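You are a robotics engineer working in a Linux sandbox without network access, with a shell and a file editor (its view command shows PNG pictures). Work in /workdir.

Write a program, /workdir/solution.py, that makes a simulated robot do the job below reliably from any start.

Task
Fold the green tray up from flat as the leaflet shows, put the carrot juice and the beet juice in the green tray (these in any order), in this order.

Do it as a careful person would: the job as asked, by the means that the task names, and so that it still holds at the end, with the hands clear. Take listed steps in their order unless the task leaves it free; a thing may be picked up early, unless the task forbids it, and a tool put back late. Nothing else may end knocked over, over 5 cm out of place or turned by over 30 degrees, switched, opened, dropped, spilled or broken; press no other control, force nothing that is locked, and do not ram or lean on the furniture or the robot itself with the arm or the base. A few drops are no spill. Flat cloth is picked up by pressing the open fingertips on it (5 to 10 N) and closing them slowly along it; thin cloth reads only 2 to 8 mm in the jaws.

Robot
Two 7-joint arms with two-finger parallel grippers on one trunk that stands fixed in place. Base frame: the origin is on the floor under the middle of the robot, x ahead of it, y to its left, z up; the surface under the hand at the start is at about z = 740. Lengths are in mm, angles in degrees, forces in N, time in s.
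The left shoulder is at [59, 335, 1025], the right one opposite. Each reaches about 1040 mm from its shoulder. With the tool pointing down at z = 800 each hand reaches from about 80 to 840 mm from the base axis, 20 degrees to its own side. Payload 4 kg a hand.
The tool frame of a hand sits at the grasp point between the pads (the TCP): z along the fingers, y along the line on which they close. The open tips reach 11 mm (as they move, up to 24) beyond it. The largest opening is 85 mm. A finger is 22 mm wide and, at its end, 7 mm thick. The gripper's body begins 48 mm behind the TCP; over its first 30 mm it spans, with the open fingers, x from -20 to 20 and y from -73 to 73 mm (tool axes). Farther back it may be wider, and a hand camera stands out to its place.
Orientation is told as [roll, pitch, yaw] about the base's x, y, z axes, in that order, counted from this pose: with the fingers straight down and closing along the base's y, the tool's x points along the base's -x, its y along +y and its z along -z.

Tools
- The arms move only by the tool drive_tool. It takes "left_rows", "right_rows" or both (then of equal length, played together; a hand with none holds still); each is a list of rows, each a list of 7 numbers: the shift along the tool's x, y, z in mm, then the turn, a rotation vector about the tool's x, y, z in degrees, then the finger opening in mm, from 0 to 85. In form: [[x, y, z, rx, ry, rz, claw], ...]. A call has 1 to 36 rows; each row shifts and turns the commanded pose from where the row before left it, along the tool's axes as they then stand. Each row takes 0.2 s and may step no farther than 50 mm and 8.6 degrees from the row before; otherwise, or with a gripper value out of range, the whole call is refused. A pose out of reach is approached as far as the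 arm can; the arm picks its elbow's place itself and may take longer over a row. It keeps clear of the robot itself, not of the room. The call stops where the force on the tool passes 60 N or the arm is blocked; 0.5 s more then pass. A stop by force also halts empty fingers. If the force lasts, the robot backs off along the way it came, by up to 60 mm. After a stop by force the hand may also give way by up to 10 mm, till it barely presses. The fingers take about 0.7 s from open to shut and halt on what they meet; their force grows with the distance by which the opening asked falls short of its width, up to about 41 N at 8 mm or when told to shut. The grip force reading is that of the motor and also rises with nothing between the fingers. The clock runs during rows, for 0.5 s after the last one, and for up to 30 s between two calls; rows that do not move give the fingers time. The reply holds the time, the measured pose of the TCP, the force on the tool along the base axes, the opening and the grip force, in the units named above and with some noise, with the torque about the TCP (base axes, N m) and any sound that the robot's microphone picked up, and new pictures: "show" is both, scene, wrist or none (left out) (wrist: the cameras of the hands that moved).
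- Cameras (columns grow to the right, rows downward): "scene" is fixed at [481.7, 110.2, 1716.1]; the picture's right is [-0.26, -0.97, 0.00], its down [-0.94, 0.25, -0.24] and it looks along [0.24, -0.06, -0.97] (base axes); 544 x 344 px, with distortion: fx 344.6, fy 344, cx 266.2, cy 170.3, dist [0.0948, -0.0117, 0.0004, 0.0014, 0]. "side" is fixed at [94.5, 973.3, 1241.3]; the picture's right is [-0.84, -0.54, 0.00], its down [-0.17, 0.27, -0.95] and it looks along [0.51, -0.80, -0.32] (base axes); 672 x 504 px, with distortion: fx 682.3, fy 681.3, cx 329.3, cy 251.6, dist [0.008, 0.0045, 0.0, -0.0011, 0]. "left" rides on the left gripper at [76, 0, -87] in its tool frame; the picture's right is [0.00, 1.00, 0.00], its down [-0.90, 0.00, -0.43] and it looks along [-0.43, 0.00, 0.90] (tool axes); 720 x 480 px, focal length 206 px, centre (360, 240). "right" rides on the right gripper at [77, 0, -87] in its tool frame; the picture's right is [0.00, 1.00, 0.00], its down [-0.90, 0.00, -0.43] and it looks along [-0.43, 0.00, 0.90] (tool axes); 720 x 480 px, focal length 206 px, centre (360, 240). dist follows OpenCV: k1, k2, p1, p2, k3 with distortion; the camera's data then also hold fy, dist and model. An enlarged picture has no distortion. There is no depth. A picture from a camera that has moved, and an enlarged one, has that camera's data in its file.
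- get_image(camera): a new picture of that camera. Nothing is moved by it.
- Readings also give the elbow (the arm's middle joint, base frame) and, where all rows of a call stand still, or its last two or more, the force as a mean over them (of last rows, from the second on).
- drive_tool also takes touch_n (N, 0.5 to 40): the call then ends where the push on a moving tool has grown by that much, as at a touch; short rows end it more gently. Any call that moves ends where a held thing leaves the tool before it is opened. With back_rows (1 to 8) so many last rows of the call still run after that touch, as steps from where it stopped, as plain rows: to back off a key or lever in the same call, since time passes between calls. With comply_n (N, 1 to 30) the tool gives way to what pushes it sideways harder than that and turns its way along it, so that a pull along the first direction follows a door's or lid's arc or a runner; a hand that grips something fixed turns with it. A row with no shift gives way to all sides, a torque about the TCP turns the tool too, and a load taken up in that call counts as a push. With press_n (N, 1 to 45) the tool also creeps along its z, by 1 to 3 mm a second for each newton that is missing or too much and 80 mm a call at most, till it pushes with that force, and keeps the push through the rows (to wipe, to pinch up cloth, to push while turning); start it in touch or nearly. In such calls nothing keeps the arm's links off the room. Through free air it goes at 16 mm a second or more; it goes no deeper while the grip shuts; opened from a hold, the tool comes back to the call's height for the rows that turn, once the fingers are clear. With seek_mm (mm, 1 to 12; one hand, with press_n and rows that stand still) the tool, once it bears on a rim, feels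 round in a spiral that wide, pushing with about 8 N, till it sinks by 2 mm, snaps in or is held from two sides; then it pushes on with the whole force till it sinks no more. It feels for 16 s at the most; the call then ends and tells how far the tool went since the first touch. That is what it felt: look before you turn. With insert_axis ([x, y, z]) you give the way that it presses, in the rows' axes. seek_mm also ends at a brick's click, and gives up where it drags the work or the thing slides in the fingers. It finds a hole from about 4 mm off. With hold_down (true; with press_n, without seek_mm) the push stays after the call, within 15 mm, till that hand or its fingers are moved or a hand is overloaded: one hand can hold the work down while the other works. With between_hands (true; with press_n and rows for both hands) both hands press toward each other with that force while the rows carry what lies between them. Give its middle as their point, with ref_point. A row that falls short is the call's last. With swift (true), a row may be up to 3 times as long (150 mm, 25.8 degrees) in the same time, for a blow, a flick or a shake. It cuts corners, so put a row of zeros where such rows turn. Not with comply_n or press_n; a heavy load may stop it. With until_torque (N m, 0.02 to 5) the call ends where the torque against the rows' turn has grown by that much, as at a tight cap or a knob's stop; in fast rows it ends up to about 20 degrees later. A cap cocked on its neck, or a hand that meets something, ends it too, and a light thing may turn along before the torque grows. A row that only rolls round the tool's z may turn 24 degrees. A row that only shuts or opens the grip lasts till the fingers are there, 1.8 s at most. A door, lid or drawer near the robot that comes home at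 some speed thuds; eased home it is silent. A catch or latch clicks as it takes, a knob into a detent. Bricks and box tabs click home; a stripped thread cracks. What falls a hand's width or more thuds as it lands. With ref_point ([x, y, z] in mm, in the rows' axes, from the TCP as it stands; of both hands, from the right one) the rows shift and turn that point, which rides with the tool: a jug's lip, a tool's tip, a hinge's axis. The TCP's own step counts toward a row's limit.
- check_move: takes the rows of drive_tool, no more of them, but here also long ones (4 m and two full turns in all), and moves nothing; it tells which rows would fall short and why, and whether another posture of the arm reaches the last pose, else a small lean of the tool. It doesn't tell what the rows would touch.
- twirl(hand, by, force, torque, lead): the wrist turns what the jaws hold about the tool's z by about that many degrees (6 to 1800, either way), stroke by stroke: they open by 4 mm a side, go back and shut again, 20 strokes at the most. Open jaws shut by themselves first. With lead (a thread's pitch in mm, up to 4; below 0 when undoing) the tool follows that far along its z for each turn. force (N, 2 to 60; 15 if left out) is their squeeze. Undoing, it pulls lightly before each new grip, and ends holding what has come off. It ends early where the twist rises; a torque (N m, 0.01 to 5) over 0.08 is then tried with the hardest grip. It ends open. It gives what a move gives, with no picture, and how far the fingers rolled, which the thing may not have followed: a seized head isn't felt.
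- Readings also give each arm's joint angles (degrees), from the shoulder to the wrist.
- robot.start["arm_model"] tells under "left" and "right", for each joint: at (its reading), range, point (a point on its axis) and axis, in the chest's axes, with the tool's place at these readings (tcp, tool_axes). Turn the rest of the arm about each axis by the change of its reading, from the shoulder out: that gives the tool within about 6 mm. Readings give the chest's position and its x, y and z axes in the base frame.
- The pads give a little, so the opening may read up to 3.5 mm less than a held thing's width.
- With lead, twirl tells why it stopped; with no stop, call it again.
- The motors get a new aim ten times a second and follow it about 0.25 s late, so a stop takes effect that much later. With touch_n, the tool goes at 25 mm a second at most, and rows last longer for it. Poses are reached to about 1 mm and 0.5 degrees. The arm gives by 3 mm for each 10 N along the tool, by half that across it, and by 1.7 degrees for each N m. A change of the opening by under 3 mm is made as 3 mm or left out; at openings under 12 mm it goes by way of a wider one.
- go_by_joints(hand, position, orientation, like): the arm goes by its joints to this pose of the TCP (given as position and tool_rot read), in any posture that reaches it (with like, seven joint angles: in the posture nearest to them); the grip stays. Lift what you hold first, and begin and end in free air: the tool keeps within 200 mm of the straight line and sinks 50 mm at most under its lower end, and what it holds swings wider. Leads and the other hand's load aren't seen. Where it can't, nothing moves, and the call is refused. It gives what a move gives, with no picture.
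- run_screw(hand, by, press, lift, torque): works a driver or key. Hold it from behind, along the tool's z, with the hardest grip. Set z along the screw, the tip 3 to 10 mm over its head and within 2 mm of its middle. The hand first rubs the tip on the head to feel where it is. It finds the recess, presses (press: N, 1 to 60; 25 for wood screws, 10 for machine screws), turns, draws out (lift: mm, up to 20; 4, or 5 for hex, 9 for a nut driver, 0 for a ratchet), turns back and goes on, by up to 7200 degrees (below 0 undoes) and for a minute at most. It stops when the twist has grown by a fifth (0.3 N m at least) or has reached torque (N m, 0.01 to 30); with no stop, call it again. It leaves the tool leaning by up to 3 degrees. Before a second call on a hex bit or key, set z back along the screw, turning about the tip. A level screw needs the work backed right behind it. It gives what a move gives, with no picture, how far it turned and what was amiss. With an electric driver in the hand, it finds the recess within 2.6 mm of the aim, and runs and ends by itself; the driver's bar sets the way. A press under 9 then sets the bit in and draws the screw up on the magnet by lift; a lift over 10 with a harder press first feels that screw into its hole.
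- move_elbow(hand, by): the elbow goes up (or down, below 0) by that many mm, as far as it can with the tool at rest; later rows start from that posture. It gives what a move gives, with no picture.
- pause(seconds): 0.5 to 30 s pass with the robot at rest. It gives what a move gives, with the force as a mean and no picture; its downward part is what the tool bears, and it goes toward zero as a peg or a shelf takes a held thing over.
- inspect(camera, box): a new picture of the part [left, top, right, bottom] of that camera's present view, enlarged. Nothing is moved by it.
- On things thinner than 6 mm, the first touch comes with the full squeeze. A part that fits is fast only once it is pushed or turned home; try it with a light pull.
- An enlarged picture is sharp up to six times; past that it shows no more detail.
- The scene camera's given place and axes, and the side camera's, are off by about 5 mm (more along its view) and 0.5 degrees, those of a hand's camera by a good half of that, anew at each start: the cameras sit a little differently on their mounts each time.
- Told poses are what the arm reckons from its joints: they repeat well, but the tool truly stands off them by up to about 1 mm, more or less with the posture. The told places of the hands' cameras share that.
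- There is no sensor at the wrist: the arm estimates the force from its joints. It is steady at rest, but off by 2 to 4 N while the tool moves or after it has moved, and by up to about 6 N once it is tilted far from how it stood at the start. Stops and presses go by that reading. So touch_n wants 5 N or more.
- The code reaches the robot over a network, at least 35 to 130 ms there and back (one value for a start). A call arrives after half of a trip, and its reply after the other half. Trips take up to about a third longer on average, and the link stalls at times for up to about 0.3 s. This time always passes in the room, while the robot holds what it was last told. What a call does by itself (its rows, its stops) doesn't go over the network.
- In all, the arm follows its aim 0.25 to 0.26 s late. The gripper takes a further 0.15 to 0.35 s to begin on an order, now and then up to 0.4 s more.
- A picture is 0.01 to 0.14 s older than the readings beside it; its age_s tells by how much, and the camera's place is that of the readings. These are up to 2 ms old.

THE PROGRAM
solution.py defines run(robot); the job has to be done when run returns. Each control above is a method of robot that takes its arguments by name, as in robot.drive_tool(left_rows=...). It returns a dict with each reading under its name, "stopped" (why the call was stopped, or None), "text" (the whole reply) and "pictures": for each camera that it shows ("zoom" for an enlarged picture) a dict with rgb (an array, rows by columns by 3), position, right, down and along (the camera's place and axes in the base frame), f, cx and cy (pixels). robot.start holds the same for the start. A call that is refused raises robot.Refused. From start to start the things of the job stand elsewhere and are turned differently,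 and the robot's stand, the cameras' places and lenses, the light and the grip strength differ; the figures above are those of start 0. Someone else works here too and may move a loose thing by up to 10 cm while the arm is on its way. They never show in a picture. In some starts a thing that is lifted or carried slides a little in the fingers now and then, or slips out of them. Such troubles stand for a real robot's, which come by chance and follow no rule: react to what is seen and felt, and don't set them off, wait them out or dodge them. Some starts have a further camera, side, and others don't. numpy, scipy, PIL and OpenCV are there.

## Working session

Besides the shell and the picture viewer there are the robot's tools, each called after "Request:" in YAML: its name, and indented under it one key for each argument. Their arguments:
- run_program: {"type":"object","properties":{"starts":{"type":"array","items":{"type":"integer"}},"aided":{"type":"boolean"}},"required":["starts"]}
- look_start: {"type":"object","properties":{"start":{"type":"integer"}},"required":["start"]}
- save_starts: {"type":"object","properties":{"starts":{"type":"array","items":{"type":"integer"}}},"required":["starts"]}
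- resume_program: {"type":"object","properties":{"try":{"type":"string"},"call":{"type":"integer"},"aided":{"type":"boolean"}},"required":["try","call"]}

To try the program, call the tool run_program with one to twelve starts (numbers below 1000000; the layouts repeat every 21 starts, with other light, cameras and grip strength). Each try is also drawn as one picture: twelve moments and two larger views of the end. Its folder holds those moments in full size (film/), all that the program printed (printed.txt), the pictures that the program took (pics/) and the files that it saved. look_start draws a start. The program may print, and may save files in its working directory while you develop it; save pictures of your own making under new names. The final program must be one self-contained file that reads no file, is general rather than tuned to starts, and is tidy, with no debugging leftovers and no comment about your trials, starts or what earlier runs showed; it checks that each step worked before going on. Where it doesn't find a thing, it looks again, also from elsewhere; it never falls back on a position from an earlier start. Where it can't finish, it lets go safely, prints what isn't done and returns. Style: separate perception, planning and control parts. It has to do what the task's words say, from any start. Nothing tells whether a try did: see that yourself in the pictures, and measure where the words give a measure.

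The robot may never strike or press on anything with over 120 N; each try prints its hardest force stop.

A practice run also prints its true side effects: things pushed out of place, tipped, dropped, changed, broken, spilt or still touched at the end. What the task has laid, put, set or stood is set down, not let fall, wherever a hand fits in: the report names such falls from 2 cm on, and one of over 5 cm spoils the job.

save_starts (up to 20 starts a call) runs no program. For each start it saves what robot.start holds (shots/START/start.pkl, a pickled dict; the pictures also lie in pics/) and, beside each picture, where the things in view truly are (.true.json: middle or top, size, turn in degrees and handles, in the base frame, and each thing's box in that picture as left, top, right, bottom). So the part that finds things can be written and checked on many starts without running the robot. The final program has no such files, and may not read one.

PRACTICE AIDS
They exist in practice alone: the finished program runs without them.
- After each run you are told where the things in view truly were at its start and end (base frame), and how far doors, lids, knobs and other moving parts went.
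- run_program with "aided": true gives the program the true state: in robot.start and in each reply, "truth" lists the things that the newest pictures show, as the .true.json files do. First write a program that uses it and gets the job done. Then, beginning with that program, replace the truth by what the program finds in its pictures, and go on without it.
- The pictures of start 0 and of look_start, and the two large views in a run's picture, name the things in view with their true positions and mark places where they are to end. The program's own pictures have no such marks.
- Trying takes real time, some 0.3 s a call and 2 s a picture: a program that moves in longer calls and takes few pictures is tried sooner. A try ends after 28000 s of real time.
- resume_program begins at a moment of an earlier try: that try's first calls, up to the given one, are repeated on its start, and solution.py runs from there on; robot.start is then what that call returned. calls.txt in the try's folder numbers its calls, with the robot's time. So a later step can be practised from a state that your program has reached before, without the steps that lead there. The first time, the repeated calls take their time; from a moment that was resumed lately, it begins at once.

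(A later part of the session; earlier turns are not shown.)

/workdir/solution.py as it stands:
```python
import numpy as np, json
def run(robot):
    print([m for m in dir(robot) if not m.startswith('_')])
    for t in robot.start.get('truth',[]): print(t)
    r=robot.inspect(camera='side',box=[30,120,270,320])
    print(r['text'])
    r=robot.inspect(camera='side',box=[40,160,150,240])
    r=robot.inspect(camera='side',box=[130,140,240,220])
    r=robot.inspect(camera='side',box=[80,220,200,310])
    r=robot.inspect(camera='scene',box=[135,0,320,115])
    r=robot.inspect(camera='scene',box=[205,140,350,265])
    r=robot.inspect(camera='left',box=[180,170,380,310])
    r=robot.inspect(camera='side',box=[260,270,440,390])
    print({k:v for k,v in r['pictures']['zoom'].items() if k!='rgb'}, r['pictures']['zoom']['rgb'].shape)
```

Request:
run_program:
  starts: [0]
  aided: true

```text
start 0: the program ran to its end; ended at 1 s after 8 calls; force stops 0; side effects: none; picture: runs/003_start0/film.png
truly, at the start (base frame, mm): green tray middle [631.0, 41.0, 741.0], turned -64.0 degrees; carrot juice middle [831.0, 12.0, 806.0], turned -10.0 degrees; green tray inside top [635.0, 43.0, 742.0], turned -64.0 degrees; beet juice middle [784.0, -115.0, 807.0], turned -164.0 degrees; wiper cage middle [575.0, -363.0, 765.0], turned -90.0 degrees; green tray left inner wall middle [556.0, 197.0, 741.0], turned to -0.0 degrees (shut 90.0, open 0.0); green tray left wall top middle [568.0, 172.0, 741.0], turned to -0.0 degrees (shut 90.0, open 0.0); juicing bowl middle [640.0, -229.0, 776.0], turned 0.0 degrees; green tray left outer wall middle [580.0, 147.0, 741.0], turned to 0.0 degrees (shut 90.0, open 0.0); green tray left front ear middle [510.0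, 108.0, 741.0], turned to -0.0 degrees (shut 90.0, open 0.0); green tray left back ear middle [654.0, 178.0, 741.0], turned to 0.0 degrees (shut 90.0, open 0.0); green tray right front ear middle [608.0, -95.0, 741.0], turned to -0.0 degrees (shut 90.0, open 0.0); cone strainer middle [706.0, -362.0, 768.0], turned -90.0 degrees; green tray front wall middle [557.0, 6.0, 741.0], turned to -0.0 degrees (shut 90.0, open 0.0); green tray right inner wall middle [706.0, -115.0, 741.0], turned to -0.0 degrees (shut 90.0, open 0.0); green tray back wall middle [705.0, 77.0, 741.0], turned to 0.1 degrees (shut 90.0, open 0.0)
truly, at the end (base frame, mm): green tray middle [631.0, 41.0, 741.0], turned -64.0 degrees; carrot juice middle [831.0, 12.0, 806.0], turned -10.0 degrees; green tray inside top [635.0, 43.0, 742.0], turned -64.0 degrees; beet juice middle [784.0, -115.0, 807.0], turned -164.0 degrees; wiper cage middle [575.0, -363.0, 765.0], turned -90.0 degrees; green tray left inner wall middle [556.0, 197.0, 741.0], turned to -0.0 degrees (shut 90.0, open 0.0); green tray left wall top middle [568.0, 172.0, 741.0], turned to -0.0 degrees (shut 90.0, open 0.0); juicing bowl middle [640.0, -229.0, 776.0], turned 0.0 degrees; green tray left outer wall middle [580.0, 147.0, 741.0], turned to 0.0 degrees (shut 90.0, open 0.0); green tray left front ear middle [510.0, 108.0, 741.0], turned to -0.0 degrees (shut 90.0, open 0.0); green tray left back ear middle [654.0, 178.0, 741.0], turned to 0.0 degrees (shut 90.0, open 0.0); green tray right front ear middle [608.0, -95.0, 741.0], turned to -0.0 degrees (shut 90.0, open 0.0); cone strainer middle [706.0, -362.0, 768.0], turned -90.0 degrees; green tray front wall middle [557.0, 6.0, 741.0], turned to -0.0 degrees (shut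 90.0, open 0.0); green tray right inner wall middle [706.0, -115.0, 741.0], turned to -0.0 degrees (shut 90.0, open 0.0); green tray back wall middle [705.0, 77.0, 741.0], turned to 0.1 degrees (shut 90.0, open 0.0)
truly, parts that move: green tray left inner wall turns from 90 (shut) to 0 (open) degrees: -0 at the start, -0 to -0 on the way, -0 at the end; green tray left wall top turns from 90 (shut) to 0 (open) degrees: -0 at the start, -0 to -0 on the way, -0 at the end; green tray left outer wall turns from 90 (shut) to 0 (open) degrees: 0 at the start, 0 to 0 on the way, 0 at the end; green tray left front ear turns from 90 (shut) to 0 (open) degrees: -0 at the start, -0 to -0 on the way, -0 at the end; green tray left back ear turns from 90 (shut) to 0 (open) degrees: 0 at the start, 0 to 0 on the way, 0 at the end; green tray right front ear turns from 90 (shut) to 0 (open) degrees: -0 at the start, -0 to -0 on the way, -0 at the end; green tray front wall turns from 90 (shut) to 0 (open) degrees: -0 at the start, -0 to -0 on the way, -0 at the end; green tray right inner wall turns from 90 (shut) to 0 (open) degrees: -0 at the start, -0 to -0 on the way, -0 at the end
0, 107.0, 50.0], 'yaw': -90.0, 'tilt': 0, 'foot_top_z': [740.0, 790.0]}
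{'name': 'green tray left inner wall', 'centre': [556.0, 197.0, 741.0], 'handles': [[548.0, 213.0, 741.0]], 'moves': 'turns', 'axis': [0.9, 0.43, 0.0], 'pivot': [567.0, 174.0, 741.0], 'now': -0.0, 'shut_open': [90.0, 0.0]}
{'name': 'green tray left wall top', 'centre': [568.0, 172.0, 741.0], 'moves': 'turns', 'axis': [0.9, 0.43, 0.0], 'pivot': [569.0, 170.0, 741.0], 'now': -0.0, 'shut_open': [90.0, 0.0]}
{'name': 'juicing bowl', 'centre': [640.0, -229.0, 776.0], 'size': [232.0, 121.0, 72.0], 'yaw': 0.0, 'tilt': 0, 'foot_top_z': [740.0, 812.0]}
{'name': 'green tray left outer wall', 'centre': [580.0, 147.0, 741.0], 'moves': 'turns', 'axis': [0.9, 0.43, 0.0], 'pivot': [592.0, 123.0, 741.0], 'now': 0.0, 'shut_open': [90.0, 0.0]}
{'name': 'green tray left front ear', 'centre': [510.0, 108.0, 741.0], 'handles': [[505.0, 127.0, 741.0]], 'moves': 'turns', 'axis': [0.9, 0.43, 0.0], 'pivot': [518.0, 85.0, 741.0], 'now': -0.0, 'shut_open': [90.0, 0.0]}
{'name': 'green tray left back ear', 'centre': [654.0, 178.0, 741.0], 'handles': [[642.0, 194.0, 741.0]], 'moves': 'turns', 'axis': [0.9, 0.43, 0.0], 'pivot': [667.0, 157.0, 741.0], 'now': 0.0, 'shut_open': [90.0, 0.0]}
{'name': 'green tray right front ear', 'centre': [608.0, -95.0, 741.0], 'handles': [[620.0, -111.0, 741.0]], 'moves': 'turns', 'axis': [-0.9, -0.43, 0.0], 'pivot': [595.0, -74.0, 741.0], 'now': -0.0, 'shut_open': [90.0, 0.0]}
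{'name': 'cone strainer', 'centre': [706.0, -362.0, 768.0], 'size': [89.0, 89.0, 56.0], 'yaw': -90.0, 'tilt': 0, 'foot_top_z': [740.0, 796.0]}
{'name': 'green tray front wall', 'centre': [557.0, 6.0, 741.0], 'moves': 'turns', 'axis': [-0.43, 0.9, 0.0], 'pivot': [581.0, 17.0, 741.0], 'now': -0.0, 'shut_open': [90.0, 0.0]}
{'name': 'green tray right inner wall', 'centre': [706.0, -115.0, 741.0], 'handles': [[714.0, -131.0, 741.0]], 'moves': 'turns', 'axis': [-0.9, -0.43, 0.0], 'pivot': [695.0, -92.0, 741.0], 'now': -0.0, 'shut_open': [90.0, 0.0]}
{'name': 'green tray back wall', 'centre': [705.0, 77.0, 741.0], 'moves': 'turns', 'axis': [0.43, -0.9, 0.0], 'pivot': [681.0, 66.0, 741.0], 'now': 0.1, 'shut_open': [90.0, 0.0]}
2.52 times; it has an f, cx and cy of its own
{'position': array([  94.5,  973.3, 1241.3]), 'right': array([-0.84  , -0.5426,  0.    ]), 'down': array([-0.173 ,  0.2679, -0.9478]), 'along': array([ 0.5143, -0.7961, -0.3189]), 'f': 2546.5, 'cx': 258.5, 'cy': -40.1, 'age_s': 0.019} (506, 672, 3)
```

```bash
cd /workdir; ls -R runs/003_start0; head -20 runs/003_start0/printed.txt | cut -c1-400; cat runs/003_start0/calls.txt
```

```text
runs/003_start0:
calls.txt
film
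film.png
pics
printed.txt
solution.py

runs/003_start0/film:
00_0s.png
01_0s.png
02_0s.png
03_0s.png
04_0s.png
05_0s.png
06_1s.png
07_1s.png
08_1s.png
09_1s.png
10_1s.png
11_1s.png

runs/003_start0/pics:
000_left.json
000_left.png
000_right.json
000_right.png
000_scene.json
000_scene.png
000_side.json
000_side.png
001_zoom.json
001_zoom.png
002_zoom.json
002_zoom.png
003_zoom.json
003_zoom.png
004_zoom.json
004_zoom.png
005_zoom.json
005_zoom.png
006_zoom.json
006_zoom.png
007_zoom.json
007_zoom.png
008_zoom.json
008_zoom.png
['Refused', 'start']
{'name': 'green tray', 'centre': [631.0, 41.0, 741.0], 'size': [181.0, 112.0, 2.0], 'yaw': -64.0, 'tilt': 0, 'foot_top_z': [740.0, 742.0]}
{'name': 'carrot juice', 'centre': [831.0, 12.0, 806.0], 'size': [52.0, 52.0, 132.0], 'yaw': -10.0, 'tilt': 0, 'foot_top_z': [740.0, 872.0]}
{'name': 'green tray inside', 'top': [635.0, 43.0, 742.0], 'size': [142.0, 86.0], 'yaw': -64.0}
{'name': 'beet juice', 'centre': [784.0, -115.0, 807.0], 'size': [52.0, 52.0, 132.0], 'yaw': -164.0, 'tilt': 3, 'foot_top_z': [740.0, 874.0]}
{'name': 'wiper cage', 'centre': [575.0, -363.0, 765.0], 'size': [107.0, 107.0, 50.0], 'yaw': -90.0, 'tilt': 0, 'foot_top_z': [740.0, 790.0]}
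{'name': 'green tray left inner wall', 'centre': [556.0, 197.0, 741.0], 'handles': [[548.0, 213.0, 741.0]], 'moves': 'turns', 'axis': [0.9, 0.43, 0.0], 'pivot': [567.0, 174.0, 741.0], 'now': -0.0, 'shut_open': [90.0, 0.0]}
{'name': 'green tray left wall top', 'centre': [568.0, 172.0, 741.0], 'moves': 'turns', 'axis': [0.9, 0.43, 0.0], 'pivot': [569.0, 170.0, 741.0], 'now': -0.0, 'shut_open': [90.0, 0.0]}
{'name': 'juicing bowl', 'centre': [640.0, -229.0, 776.0], 'size': [232.0, 121.0, 72.0], 'yaw': 0.0, 'tilt': 0, 'foot_top_z': [740.0, 812.0]}
{'name': 'green tray left outer wall', 'centre': [580.0, 147.0, 741.0], 'moves': 'turns', 'axis': [0.9, 0.43, 0.0], 'pivot': [592.0, 123.0, 741.0], 'now': 0.0, 'shut_open': [90.0, 0.0]}
{'name': 'green tray left front ear', 'centre': [510.0, 108.0, 741.0], 'handles': [[505.0, 127.0, 741.0]], 'moves': 'turns', 'axis': [0.9, 0.43, 0.0], 'pivot': [518.0, 85.0, 741.0], 'now': -0.0, 'shut_open': [90.0, 0.0]}
{'name': 'green tray left back ear', 'centre': [654.0, 178.0, 741.0], 'handles': [[642.0, 194.0, 741.0]], 'moves': 'turns', 'axis': [0.9, 0.43, 0.0], 'pivot': [667.0, 157.0, 741.0], 'now': 0.0, 'shut_open': [90.0, 0.0]}
{'name': 'green tray right front ear', 'centre': [608.0, -95.0, 741.0], 'handles': [[620.0, -111.0, 741.0]], 'moves': 'turns', 'axis': [-0.9, -0.43, 0.0], 'pivot': [595.0, -74.0, 741.0], 'now': -0.0, 'shut_open': [90.0, 0.0]}
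{'name': 'cone strainer', 'centre': [706.0, -362.0, 768.0], 'size': [89.0, 89.0, 56.0], 'yaw': -90.0, 'tilt': 0, 'foot_top_z': [740.0, 796.0]}
{'name': 'green tray front wall', 'centre': [557.0, 6.0, 741.0], 'moves': 'turns', 'axis': [-0.43, 0.9, 0.0], 'pivot': [581.0, 17.0, 741.0], 'now': -0.0, 'shut_open': [90.0, 0.0]}
{'name': 'green tray right inner wall', 'centre': [706.0, -115.0, 741.0], 'handles': [[714.0, -131.0, 741.0]], 'moves': 'turns', 'axis': [-0.9, -0.43, 0.0], 'pivot': [695.0, -92.0, 741.0], 'now': -0.0, 'shut_open': [90.0, 0.0]}
{'name': 'green tray back wall', 'centre': [705.0, 77.0, 741.0], 'moves': 'turns', 'axis': [0.43, -0.9, 0.0], 'pivot': [681.0, 66.0, 741.0], 'now': 0.1, 'shut_open': [90.0, 0.0]}
2.52 times; it has an f, cx and cy of its own
{'position': array([  94.5,  973.3, 1241.3]), 'right': array([-0.84  , -0.5426,  0.    ]), 'down': array([-0.173 ,  0.2679, -0.9478]), 'along': array([ 0.5143, -0.7961, -0.3189]), 'f': 2546.5, 'cx': 258.5, 'cy': -40.1, 'age_s': 0.019} (506, 672, 3)
1 0.1 s inspect
2 0.2 s inspect
3 0.2 s inspect
4 0.3 s inspect
5 0.4 s inspect
6 0.5 s inspect
7 0.5 s inspect
8 0.6 s inspect
```

View /workdir/runs/003_start0/pics/001_zoom.png

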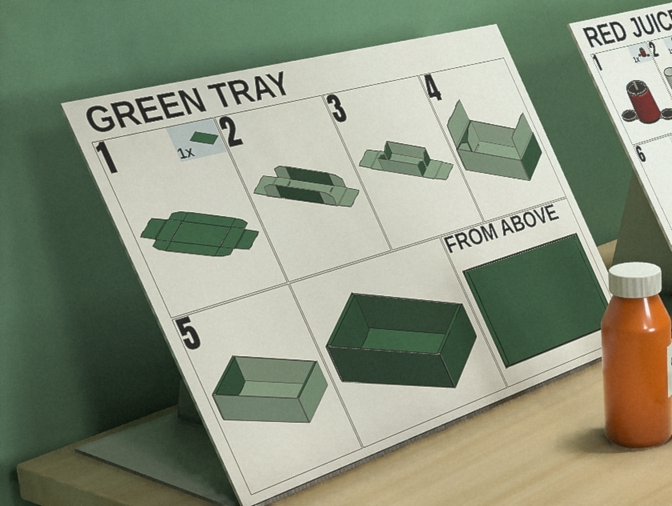

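View /workdir/runs/003_start0/pics/005_zoom.png

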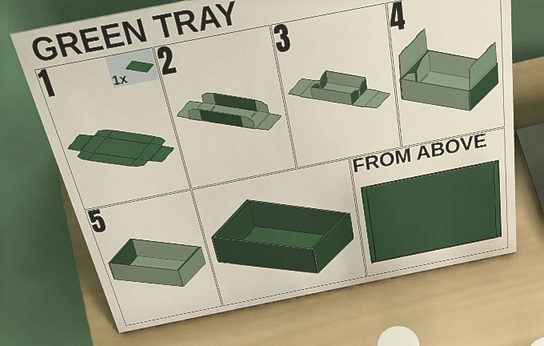

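View /workdir/runs/003_start0/pics/006_zoom.png

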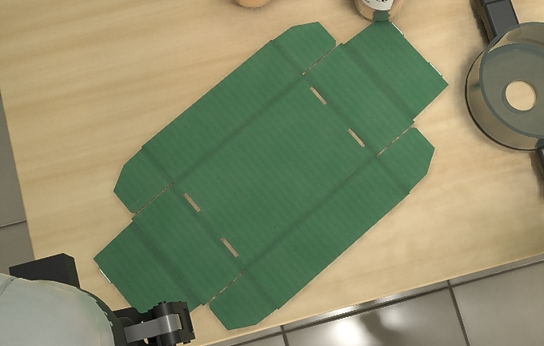

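View /workdir/runs/003_start0/pics/007_zoom.png

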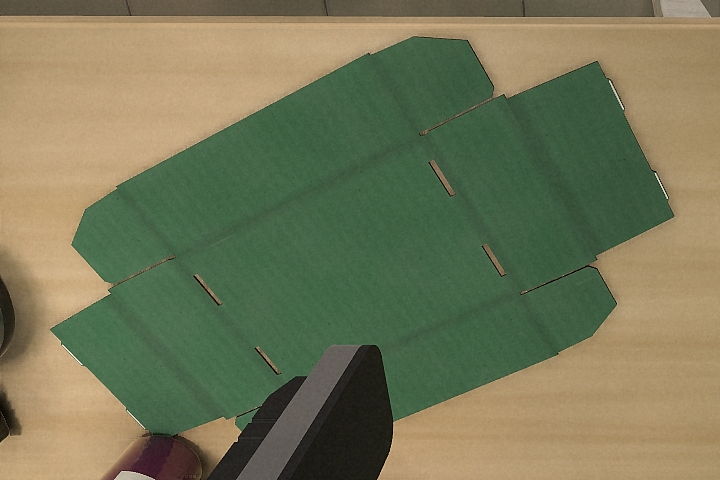

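View /workdir/runs/003_start0/pics/008_zoom.png

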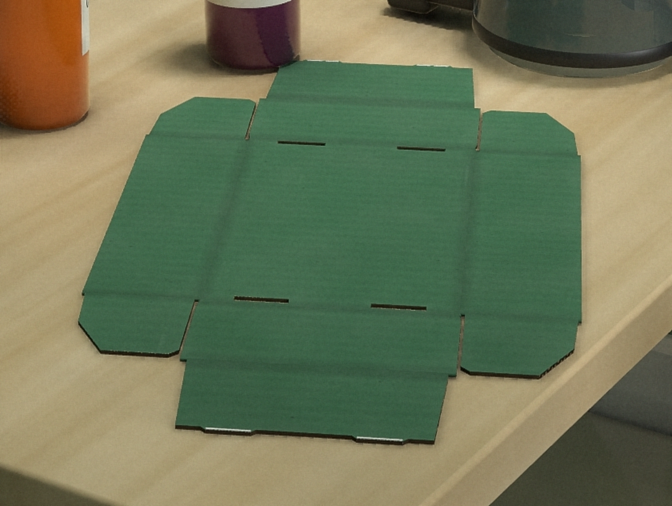

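View /workdir/runs/003_start0/pics/003_zoom.png

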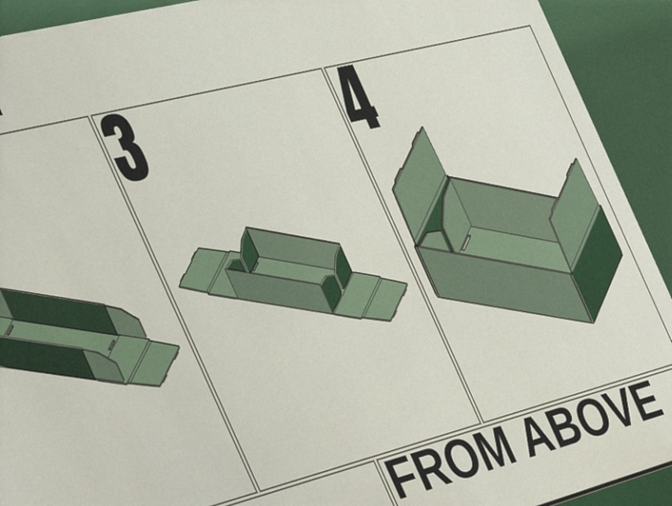

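```bash
mkdir -p /workdir/dev; cd /workdir/dev; cat > lib0.py <<'E'
import numpy as np, json
from scipy.spatial.transform import Rotation as Rot, Slerp
np.set_printoptions(precision=1, suppress=True, linewidth=160)
R0=np.diag([-1.,1.,-1.])
Z=np.array([0,0,1.])
def unit(v):
    v=np.asarray(v,float); return v/np.linalg.norm(v)
def rot(axis,deg): return Rot.from_rotvec(unit(axis)*np.radians(deg)).as_matrix()
def rpy2R(r): return Rot.from_euler('xyz',r,degrees=True).as_matrix()@R0
def R2rpy(R): return Rot.from_matrix(R@R0.T).as_euler('xyz',degrees=True)
def frame(z,y):
    z=unit(z); y=np.asarray(y,float); y=unit(y-z*(y@z)); return np.c_[np.cross(y,z),y,z]
class Bot:
    def __init__(s,robot):
        s.r=robot; s.last=robot.start; s.truth={}
        s.op={h:float(np.clip(robot.start[h+'_opening'],0,85)) for h in('left','right')}
        s.op={h:(0. if v<3 else v) for h,v in s.op.items()}
        s.cmd={}; s.take(robot.start); s.sync()
        s.n=0
    def take(s,r):
        if 'left_position' in r: s.last=r
        for t in r.get('truth',[]) or []: s.truth[t['name']]=t
        return r
    def sync(s,hs=('left','right')):
        for h in hs: s.cmd[h]=s.pose(h)
    def pose(s,h): return np.array(s.last[h+'_position'],float),rpy2R(s.last[h+'_tool_rot'])
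    def force(s,h): return np.array(s.last[h+'_force'],float)
    def rows(s,paths,step=45.,turn=8.):
        hs=list(paths); n=len(paths[hs[0]]); cur={h:s.cmd[h] for h in hs}; op={h:s.op[h] for h in hs}
        out={h:[] for h in hs}
        for i in range(n):
            k=1
            for h in hs:
                p,R=paths[h][i][:2]
                k=max(k,int(np.ceil(np.linalg.norm(p-cur[h][0])/step-1e-6)),int(np.ceil(np.degrees(Rot.from_matrix(cur[h][1].T@R).magnitude())/turn-1e-6)))
            for h in hs:
                w=paths[h][i]; p,R=w[:2]
                if len(w)>2 and w[2] is not None: op[h]=w[2]
                p0,Ra=cur[h]; rv=Rot.from_matrix(Ra.T@R).as_rotvec()/k; Rk=Ra
                for j in range(k):
                    out[h].append([*map(float,Rk.T@((p-p0)/k)),*map(float,np.degrees(rv)),float(op[h])])
                    Rk=Rk@Rot.from_rotvec(rv).as_matrix()
                cur[h]=(np.array(p,float),R)
        return out,cur,op
    def go(s,paths,step=45.,turn=8.,**kw):
        out,cur,op=s.rows(paths,step,turn); hs=list(paths); N=len(out[hs[0]])
        for a in range(0,N,36):
            k=dict(kw)
            if a+36<N: k.pop('show',None)
            r=s.take(s.r.drive_tool(**{h+'_rows':out[h][a:a+36] for h in hs},**k)); s.n+=1
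            if r['stopped']: break
        s.op.update(op)
        if r['stopped'] or 'press_n' in kw or 'comply_n' in kw: s.sync(hs)
        else: s.cmd.update(cur)
        if r['stopped']: print('  STOPPED',r['stopped'])
        return r
    def move(s,h,p,R=None,op=None,**kw):
        return s.go({h:[(np.array(p,float),s.cmd[h][1] if R is None else R,op)]},**kw)
    def show(s,tag=''):
        for h in('left','right'):
            p,R=s.pose(h); e=p-s.cmd[h][0]; a=np.degrees(Rot.from_matrix(R@s.cmd[h][1].T).magnitude())
            print(f'{tag:10s} t={s.last["clock"]:.1f} {h[0]} p={p} err={e} {a:.1f}deg F={s.force(h)} op={s.last[h+"_opening"]} g={s.last[h+"_grasp_force"]}')
    def angles(s,tag='',cams=('scene',)):
        s.truth={}
        for c in cams: s.take(s.r.get_image(camera=c)); s.n+=1
        short=lambda n:''.join(w[0] for w in n.split()[2:]).upper()
        t=s.truth.get('green tray',{})
        print(f'{tag:10s}',' '.join(f'{short(n)}={t["now"]:.0f}' for n,t in sorted(s.truth.items()) if 'now' in t),'| tray',t.get('centre'),t.get('yaw'),t.get('tilt'))
    def tray(s):
        T=s.truth; c=np.array(T['green tray']['centre'])
        a=np.radians(T['green tray']['yaw'])
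        try:
            d=np.array(T['green tray right inner wall']['centre'])-np.array(T['green tray left inner wall']['centre']); a=np.arctan2(d[1],d[0])
        except KeyError: pass
        u=np.array([np.cos(a),np.sin(a),0])
        if u[1]>0: u=-u
        c[2]=740
        return c,u,np.cross(Z,u)   # u: towards the right end, v: away from robot
    def zoom(s,cam,p,half):
        pic=s.r.start['pictures'].get(cam) if cam in('scene','side') else None
        if pic is None: pic=s.fixed[cam] if cam in('scene','side') else s.r.get_image(camera=cam)['pictures'][cam]
        d=np.array(p)-pic['position']; z=d@pic['along']; x=pic['cx']+pic['f']*(d@pic['right'])/z; y=pic['cy']+pic['f']*(d@pic['down'])/z
        H,W=pic['rgb'].shape[:2]; w=half*pic['f']/z; hh=w*H/W
        x=np.clip(x,w,W-w); y=np.clip(y,hh,H-hh)
        s.n+=1
        return s.take(s.r.inspect(camera=cam,box=[int(x-w),int(y-hh),int(x+w),int(y+hh)]))
E
cat > e1.py <<'E'
def run(robot):
    b=Bot(robot); c,u,v=b.tray(); print(c,u,v)
    # top view with the left camera, looking straight down
    R=rot([0,1,0],25.5)@R0
    R=rot(Z,np.degrees(np.arctan2(v[1],v[0])))@R
    p=c+[0,0,330]-R@np.array([76,0,-87.])
    r=b.move('left',p,R,show='wrist'); b.show('top'); print(r['text']); print({k:v for k,v in r['pictures']['left'].items() if k!='rgb'}); print(b.pose('left')[1],R)
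    robot.inspect(camera='left',box=[220,146,500,333])
    robot.inspect(camera='left',box=[220,170,360,310])
    robot.inspect(camera='left',box=[360,170,500,310])
    # fingers seen from the side camera
    Rv=frame(-Z,[0.84,0.54,0])
    p=c+[0,0,100]
    b.move('left',p,Rv); b.show('open'); b.zoom('side',p+[0,0,60],130)
    b.move('left',p,Rv,op=0); b.zoom('side',p+[0,0,60],130); b.zoom('side',p,70)
    b.move('left',c+[0,0,35],Rv); b.show('near')
    r=b.move('left',c+[0,0,15],Rv,touch_n=6,step=2); b.show('touch'); print(r['text'])
    b.take(robot.pause(seconds=1)); b.show('pause')
    for i in range(4):
        b.move('left',b.cmd['left'][0]+[0,0,-1]); b.show('down1')
    for i in range(7):
        b.move('left',b.cmd['left'][0]+[0,0,1]); b.show('up1')
    b.zoom('side',c,70)
    b.move('left',c+[0,0,100],rot(Z,-90)@Rv); b.zoom('side',p+[0,0,100],200)
E
cat > /workdir/dev/mk.sh <<'E'
#!/bin/bash
cd /workdir/dev; cat "$@" > /workdir/solution.py
E
chmod +x mk.sh; ./mk.sh lib0.py e1.py
cat > /workdir/dev/mont.py <<'E'
import sys,glob
from PIL import Image,ImageDraw
# mont.py out cols width files...
out=sys.argv[1]; cols=int(sys.argv[2]); w=int(sys.argv[3]); fs=sys.argv[4:]
ims=[Image.open(f).convert('RGB') for f in fs]
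ims=[i.resize((w,int(i.height*w/i.width)),Image.LANCZOS) for i in ims]
h=max(i.height for i in ims); rows=(len(ims)+cols-1)//cols
M=Image.new('RGB',(w*cols,h*rows))
for k,(i,f) in enumerate(zip(ims,fs)):
    ImageDraw.Draw(i).text((3,3),f.split('/')[-1],fill=(255,255,0)); M.paste(i,((k%cols)*w,(k//cols)*h))
M.save(out)
E
```

```text
(no output)
```

Request:
run_program:
  starts: [0]
  aided: true

```text
start 0: the program ran to its end; ended at 22 s after 26 calls; force stops 0; side effects: none; picture: runs/004_start0/film.png
truly, at the start (base frame, mm): green tray middle [631.0, 41.0, 741.0], turned -64.0 degrees; carrot juice middle [831.0, 12.0, 806.0], turned -10.0 degrees; green tray inside top [635.0, 43.0, 742.0], turned -64.0 degrees; beet juice middle [784.0, -115.0, 807.0], turned -164.0 degrees; wiper cage middle [575.0, -363.0, 765.0], turned -90.0 degrees; green tray left inner wall middle [556.0, 197.0, 741.0], turned to -0.0 degrees (shut 90.0, open 0.0); green tray left wall top middle [568.0, 172.0, 741.0], turned to -0.0 degrees (shut 90.0, open 0.0); juicing bowl middle [640.0, -229.0, 776.0], turned 0.0 degrees; green tray left outer wall middle [580.0, 147.0, 741.0], turned to 0.0 degrees (shut 90.0, open 0.0); green tray left front ear middle [510.0, 108.0, 741.0], turned to -0.0 degrees (shut 90.0, open 0.0); green tray left back ear middle [654.0, 178.0, 741.0], turned to 0.0 degrees (shut 90.0, open 0.0); green tray right front ear middle [608.0, -95.0, 741.0], turned to -0.0 degrees (shut 90.0, open 0.0); cone strainer middle [706.0, -362.0, 768.0], turned -90.0 degrees; green tray front wall middle [557.0, 6.0, 741.0], turned to -0.0 degrees (shut 90.0, open 0.0); green tray right inner wall middle [706.0, -115.0, 741.0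], turned to -0.0 degrees (shut 90.0, open 0.0); green tray back wall middle [705.0, 77.0, 741.0], turned to 0.1 degrees (shut 90.0, open 0.0)
truly, at the end (base frame, mm): green tray middle [631.0, 41.0, 741.0], turned -64.0 degrees; carrot juice middle [831.0, 12.0, 806.0], turned -10.0 degrees; green tray inside top [635.0, 43.0, 742.0], turned -64.0 degrees; beet juice middle [784.0, -115.0, 807.0], turned -164.0 degrees; green tray left outer wall middle [580.0, 147.0, 741.0], turned to 0.0 degrees (shut 90.0, open 0.0); green tray back wall middle [705.0, 77.0, 741.0], turned to 0.1 degrees (shut 90.0, open 0.0); green tray front wall middle [557.0, 6.0, 741.0], turned to 0.0 degrees (shut 90.0, open 0.0); green tray left wall top middle [568.0, 172.0, 741.0], turned to -0.0 degrees (shut 90.0, open 0.0); green tray left back ear middle [654.0, 178.0, 741.0], turned to 0.0 degrees (shut 90.0, open 0.0); green tray left front ear middle [510.0, 108.0, 741.0], turned to 0.0 degrees (shut 90.0, open 0.0); green tray left inner wall middle [556.0, 197.0, 741.0], turned to -0.0 degrees (shut 90.0, open 0.0); green tray right outer wall middle [682.0, -64.0, 741.0], turned to 0.0 degrees (shut 90.0, open 0.0); green tray right back ear middle [752.0, -25.0, 741.0], turned to 0.0 degrees (shut 90.0, open 0.0); green tray right front ear middle [608.0, -95.0, 741.0], turned to 0.0 degrees (shut 90.0, open 0.0); green tray right wall top middle [694.0, -90.0, 741.0], turned to -0.0 degrees (shut 90.0, open 0.0); green tray right inner wall middle [706.0, -115.0, 741.0], turned to -0.0 degrees (shut 90.0, open 0.0)
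truly, parts that move: green tray left inner wall turns from 90 (shut) to 0 (open) degrees: -0 at the start, -0 to -0 on the way, -0 at the end; green tray left wall top turns from 90 (shut) to 0 (open) degrees: -0 at the start, -0 to -0 on the way, -0 at the end; green tray left outer wall turns from 90 (shut) to 0 (open) degrees: 0 at the start, 0 to 0 on the way, 0 at the end; green tray left front ear turns from 90 (shut) to 0 (open) degrees: -0 at the start, -0 to -0 on the way, 0 at the end; green tray left back ear turns from 90 (shut) to 0 (open) degrees: 0 at the start, 0 to 0 on the way, 0 at the end; green tray right front ear turns from 90 (shut) to 0 (open) degrees: -0 at the start, -0 to -0 on the way, 0 at the end; green tray front wall turns from 90 (shut) to 0 (open) degrees: -0 at the start, -0 to -0 on the way, 0 at the end; green tray right inner wall turns from 90 (shut) to 0 (open) degrees: -0 at the start, -0 to -0 on the way, -0 at the end
axes: [[1.0, 0.0, 0.0], [0.0, 1.0, 0.0], [0.0, 0.0, 1.0]]
pause      t=12.7 l p=[614.7  80.8 769.8] err=[-16.3  39.8  14.8] 7.7deg F=[ 0.3 -0.6 -0.6] op=0.0 g=33.1
pause      t=12.7 r p=[ 482.3 -251.1 1028.5] err=[0. 0. 0.] 0.0deg F=[0.1 1.  0. ] op=85.2 g=0.0
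down1      t=13.5 l p=[614.8  80.6 768.6] err=[-16.2  39.6  14.6] 7.7deg F=[-0.3 -0.1 -0.7] op=0.0 g=33.3
down1      t=13.5 r p=[ 482.3 -251.1 1028.5] err=[0. 0. 0.] 0.0deg F=[0.1 1.  0. ] op=85.2 g=0.1
down1      t=14.3 l p=[614.6  80.8 767.5] err=[-16.4  39.8  14.5] 7.7deg F=[-1.1  0.6 -0.3] op=0.0 g=32.5
down1      t=14.3 r p=[ 482.3 -251.1 1028.5] err=[0. 0. 0.] 0.0deg F=[0.1 1.  0.1] op=85.2 g=0.1
down1      t=15.0 l p=[614.8  80.6 766.7] err=[-16.2  39.6  14.7] 7.7deg F=[-0.2 -0.1  0.6] op=0.0 g=32.8
down1      t=15.0 r p=[ 482.3 -251.1 1028.5] err=[0. 0. 0.] 0.0deg F=[0.2 1.  0.1] op=85.2 g=0.0
down1      t=15.8 l p=[615.8  80.2 766.3] err=[-15.2  39.2  15.3] 7.7deg F=[-1.1  0.8  2. ] op=0.0 g=33.2
down1      t=15.8 r p=[ 482.2 -251.1 1028.5] err=[-0.1  0.   0. ] 0.0deg F=[0.1 1.  0.1] op=85.2 g=0.1
up1        t=16.6 l p=[615.8  80.2 766.4] err=[-15.2  39.2  14.4] 7.7deg F=[-0.6  0.4  1. ] op=0.0 g=32.9
up1        t=16.6 r p=[ 482.3 -251.1 1028.5] err=[0. 0. 0.] 0.0deg F=[0.1 1.  0. ] op=85.2 g=0.0
up1        t=17.4 l p=[614.5  80.9 767.2] err=[-16.5  39.9  14.2] 7.7deg F=[-1.2  0.3 -0.6] op=0.0 g=33.4
up1        t=17.4 r p=[ 482.3 -251.1 1028.5] err=[0. 0. 0.] 0.0deg F=[0.1 1.  0. ] op=85.2 g=0.0
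up1        t=18.1 l p=[614.6  80.5 768.5] err=[-16.4  39.5  14.5] 7.7deg F=[-0.8  0.1  0. ] op=0.0 g=33.0
up1        t=18.1 r p=[ 482.3 -251.1 1028.5] err=[0. 0. 0.] 0.0deg F=[0.1 1.  0. ] op=85.2 g=0.2
up1        t=18.9 l p=[614.8  80.6 769.6] err=[-16.2  39.6  14.6] 7.7deg F=[-0.3  0.1  0.7] op=0.0 g=33.4
up1        t=18.9 r p=[ 482.3 -251.1 1028.5] err=[0. 0. 0.] 0.0deg F=[0.1 1.  0. ] op=85.2 g=0.0
up1        t=19.6 l p=[614.5  80.7 770.6] err=[-16.5  39.7  14.6] 7.7deg F=[-0.3  0.6  1.1] op=0.0 g=32.4
up1        t=19.6 r p=[ 482.3 -251.1 1028.5] err=[0. 0. 0.] 0.0deg F=[0.1 1.  0. ] op=85.2 g=0.1
up1        t=20.4 l p=[614.9  80.7 771.6] err=[-16.1  39.7  14.6] 7.7deg F=[0.2 0.2 1.5] op=0.0 g=33.2
up1        t=20.4 r p=[ 482.3 -251.1 1028.5] err=[0. 0. 0.] 0.0deg F=[ 0.1  1.  -0.1] op=85.2 g=0.1
up1        t=21.2 l p=[614.9  80.6 772.7] err=[-16.1  39.6  14.7] 7.7deg F=[-0.2  1.   1.9] op=0.0 g=33.1
up1        t=21.2 r p=[ 482.3 -251.1 1028.5] err=[0. 0. 0.] 0.0deg F=[0.1 1.  0. ] op=85.2 g=0.1
```

```bash
cd /workdir; head -60 runs/004_start0/printed.txt | cut -c1-400; python3 dev/mont.py m.png 3 520 runs/004_start0/pics/0*zoom.png; ls runs/004_start0/pics/*.png
```

```text
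[631.  41. 740.] [ 0.4 -0.9  0. ] [ 0.9  0.4 -0. ]
top        t=2.4 l p=[624.   88.4 975.5] err=[-35.1  33.9  16.7] 7.9deg F=[0.4 0.3 0. ] op=85.2 g=0.0
top        t=2.4 r p=[ 482.3 -251.2 1028.5] err=[ 0.  -0.1  0. ] 0.1deg F=[-0.3 -0.1 -0.2] op=85.2 g=0.0
clock: 2.4
left_position: [624.0, 88.4, 975.5]
left_tool_rot: [-1.2, 19.8, 19.9]
left_force: [0.4, 0.3, 0.0]
left_ft_torque: [-0.01, 0.29, 0.05]
left_opening: 85.2
left_grasp_force: 0.0
left_joint angles: [15.1, 66.4, -19.3, 11.5, 3.3, 116.9, 135.9]
left_elbow: [432.9, 235.1, 1195.0]
left hand out of reach, approached as far as the arm can: row 5 (row 5: joint 6 at its end (1 is at the shoulder); short by 11.0 mm and 2.0 degrees)
right_position: [482.3, -251.2, 1028.5]
right_tool_rot: [0.0, -0.1, -0.1]
right_force: [-0.3, -0.1, -0.2]
right_ft_torque: [0.12, -0.17, -0.12]
right_opening: 85.2
right_grasp_force: 0.0
right_joint angles: [-33.2, 37.1, -77.0, 87.1, 36.2, 84.5, 135.4]
right_elbow: [263.0, -475.0, 1364.0]
left joints allow a turn about the tool's z of: [40.0, -310.0]
chest position: [0.0, 0.0, 1024.8]
chest axes: [[1.0, -0.0001, 0.0], [0.0001, 1.0, 0.0], [0.0, 0.0, 1.0]]
{'position': array([ 584.2,   75.7, 1082.2]), 'right': array([-0.3,  0.9, -0. ]), 'down': array([0.9, 0.3, 0.1]), 'along': array([ 0.1,  0. , -1. ]), 'f': 206.3, 'cx': 360.0, 'cy': 240.0, 'age_s': 0.049}
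[[-0.9 -0.3 -0.3]
 [-0.3  0.9 -0.1]
 [ 0.3 -0.  -0.9]] [[-0.8 -0.4 -0.4]
 [-0.4  0.9 -0.2]
 [ 0.4  0.  -0.9]]
open       t=5.6 l p=[607.1  80.1 854.6] err=[-23.9  39.1  14.6] 7.7deg F=[-0.7 -0.1 -0.6] op=85.2 g=0.0
open       t=5.6 r p=[ 482.3 -251.1 1028.5] err=[0. 0. 0.] 0.1deg F=[ 0.   0.7 -0.2] op=85.2 g=0.1
near       t=8.6 l p=[612.8  80.5 789.6] err=[-18.2  39.5  14.6] 7.7deg F=[-0.4  1.3 -0.3] op=0.0 g=32.8
near       t=8.6 r p=[ 482.2 -251.1 1028.5] err=[-0.1  0.   0. ] 0.0deg F=[0.2 1.1 0.1] op=85.2 g=0.1
touch      t=11.1 l p=[614.6  80.8 769.6] err=[-16.4  39.8  14.6] 7.7deg F=[ 0.2 -0.6 -0.6] op=0.0 g=33.2
touch      t=11.1 r p=[ 482.3 -251.1 1028.5] err=[0. 0. 0.] 0.0deg F=[0.1 1.  0. ] op=85.2 g=0.0
clock: 11.1
left_position: [614.6, 80.8, 769.6]
left_tool_rot: [5.5, -1.7, -62.5]
left_force: [0.2, -0.6, -0.6]
left_ft_torque: [-0.03, 0.08, 0.27]
left_opening: 0.0
left_grasp_force: 33.2
left_joint angles: [-3.5, 78.4, -78.0, 73.9, 81.1, 80.9, 173.5]
left_elbow: [469.9, 366.0, 1115.9]
right_position: [482.3, -251.1, 1028.5]
right_tool_rot: [0.0, -0.1, 0.0]
right_force: [0.1, 1.0, 0.0]
right_ft_torque: [0.06, 0.02, -0.11]
right_opening: 85.2
right_grasp_force: 0.0
right_joint angles: [-33.2, 37.1, -77.0, 87.1, 36.2, 84.5, 135.4]
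right_elbow: [263.0, -475.0, 1364.0]
left joints allow a turn about the tool's z of: [0.0, -360.0]
chest position: [0.0, 0.0, 1024.8]
chest axes: [[1.0, 0.0, 0.0], [0.0, 1.0, 0.0], [0.0, 0.0, 1.0]]
pause      t=12.7 l p=[614.7  80.8 769.8] err=[-16.3  39.8  14.8] 7.7deg F=[ 0.3 -0.6 -0.6] op=0.0 g=33.1
pause      t=12.7 r p=[ 482.3 -251.1 1028.5] err=[0. 0. 0.] 0.0deg F=[0.1 1.  0. ] op=85.2 g=0.0
down1      t=13.5 l p=[614.8  80.6 768.6] err=[-16.2  39.6  14.6] 7.7deg F=[-0.3 -0.1 -0.7] op=0.0 g=33.3
down1      t=13.5 r p=[ 482.3 -251.1 1028.5] err=[0. 0. 0.] 0.0deg F=[0.1 1.  0. ] op=85.2 g=0.1
runs/004_start0/pics/000_left.png
runs/004_start0/pics/000_right.png
runs/004_start0/pics/000_scene.png
runs/004_start0/pics/000_side.png
runs/004_start0/pics/001_left.png
runs/004_start0/pics/002_zoom.png
runs/004_start0/pics/003_zoom.png
runs/004_start0/pics/004_zoom.png
runs/004_start0/pics/007_zoom.png
runs/004_start0/pics/009_zoom.png
runs/004_start0/pics/010_zoom.png
runs/004_start0/pics/027_zoom.png
runs/004_start0/pics/030_zoom.png
```

View /workdir/m.png

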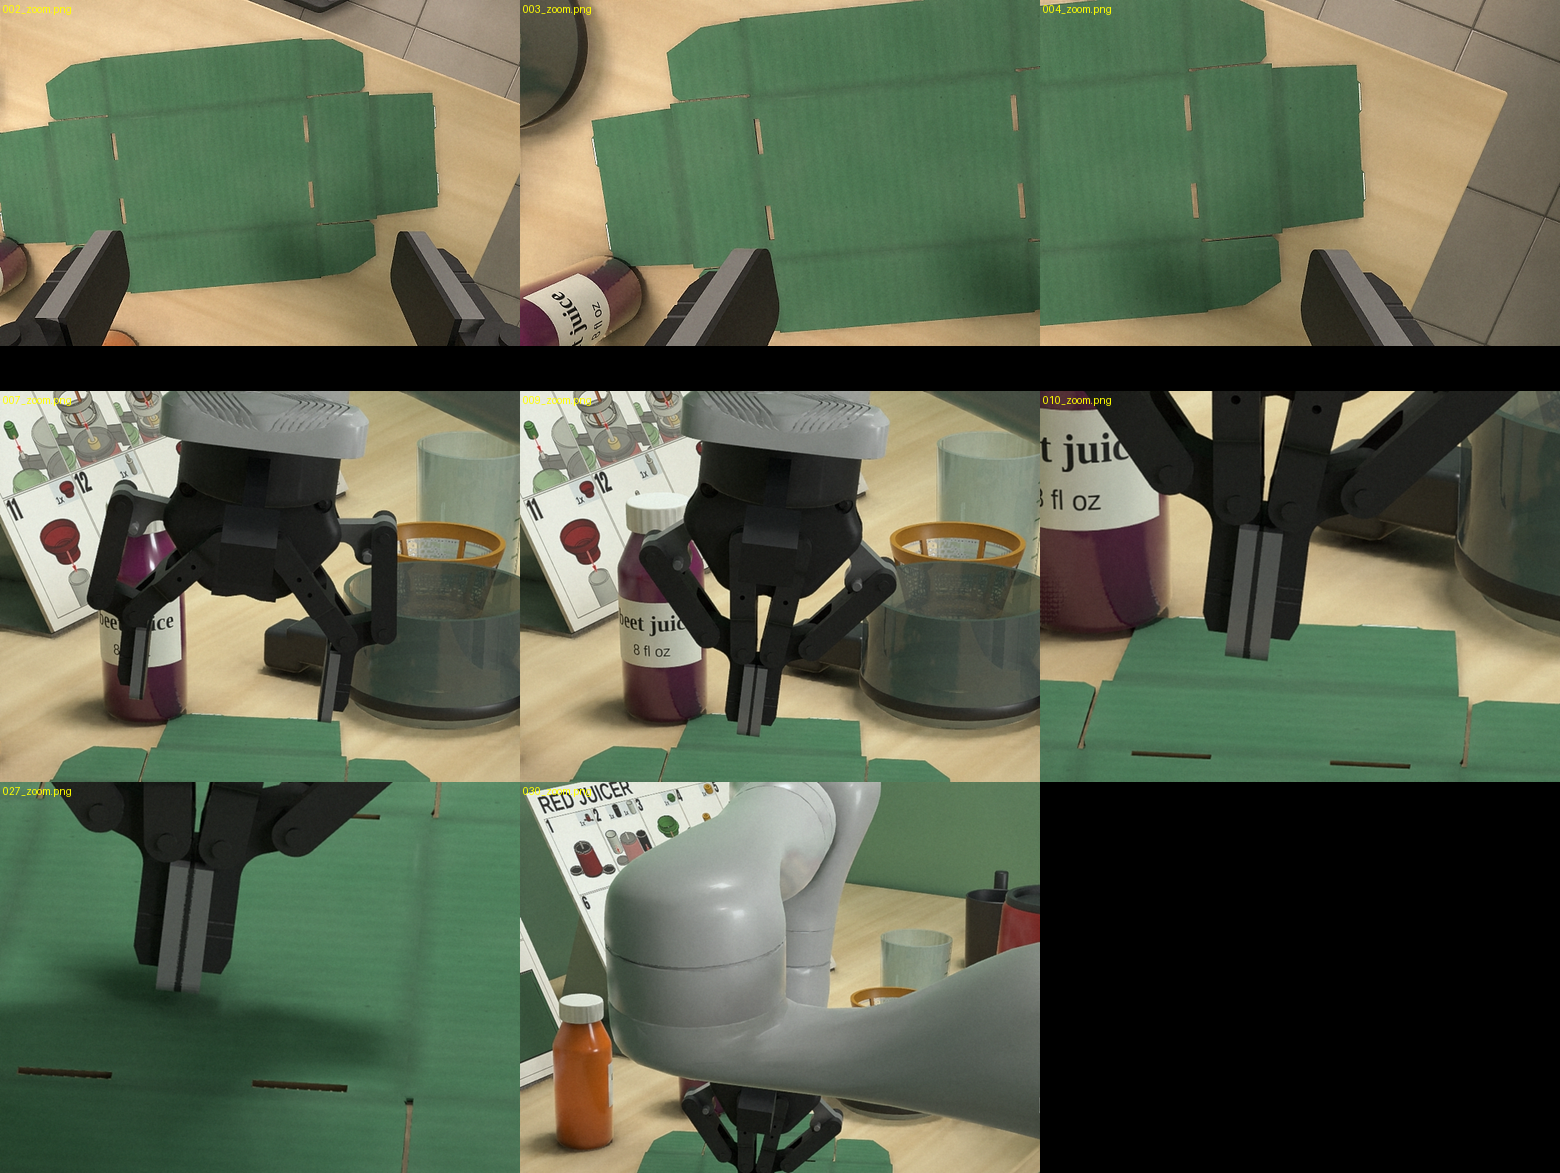

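```bash
cd /workdir; cat > dev/rect.py <<'E'
import numpy as np, json, cv2, sys
def load(f):
    p=json.load(open(f.replace('.png','.json'))); p={k:np.array(v) if isinstance(v,list) else v for k,v in p.items()}
    p['rgb']=cv2.imread(f)[:,:,::-1]; return p
def proj(p,X):
    d=X-p['position']; z=d@p['along']; x=d@p['right']/z; y=d@p['down']/z
    if 'dist' in p:
        k1,k2,p1,p2,k3=p['dist']; r=x*x+y*y; g=1+k1*r+k2*r*r+k3*r**3
        x,y=x*g+2*p1*x*y+p2*(r+2*x*x),y*g+p1*(r+2*y*y)+2*p2*x*y
    return np.stack([p['cx']+p['f']*x,p['cy']+p.get('fy',p['f'])*y],-1)
def rect(p,c,u,v,W,H,s):
    a=(np.arange(int(2*W*s))+.5)/s-W; b=H-(np.arange(int(2*H*s))+.5)/s
    X=c+a[None,:,None]*u+b[:,None,None]*v
    m=(proj(p,X)-.5).astype(np.float32)
    return cv2.remap(np.ascontiguousarray(p['rgb']),m[...,0],m[...,1],cv2.INTER_CUBIC)
E
python3 - <<'E'
import sys; sys.path.insert(0,'/workdir/dev')
from rect import *
a=np.radians(-64.3); u=np.array([np.cos(a),np.sin(a),0]); v=np.array([-u[1],u[0],0]); c=np.array([631,41,742.])
p=load('/workdir/runs/004_start0/pics/003_zoom.png'); q=load('/workdir/runs/004_start0/pics/004_zoom.png')
s=4
A=rect(p,c,u,v,210,120,s); B=rect(q,c,u,v,210,120,s)
A[:,:840]=B[:,:840]
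A=np.ascontiguousarray(A)
for x in range(-200,201,20):
    cv2.line(A,((x+210)*s,0),((x+210)*s,12),(255,0,0),1); cv2.putText(A,str(x),((x+210)*s-12,26),0,.4,(255,0,0))
    for y in range(-100,101,20): cv2.circle(A,((x+210)*s,(120-y)*s),1,(255,0,0),-1)
for y in range(-100,101,20): cv2.putText(A,str(y),(0,(120-y)*s),0,.4,(255,0,0))
cv2.imwrite('/workdir/m.png',A[:,:,::-1])
E
```

```text
(no output)
```

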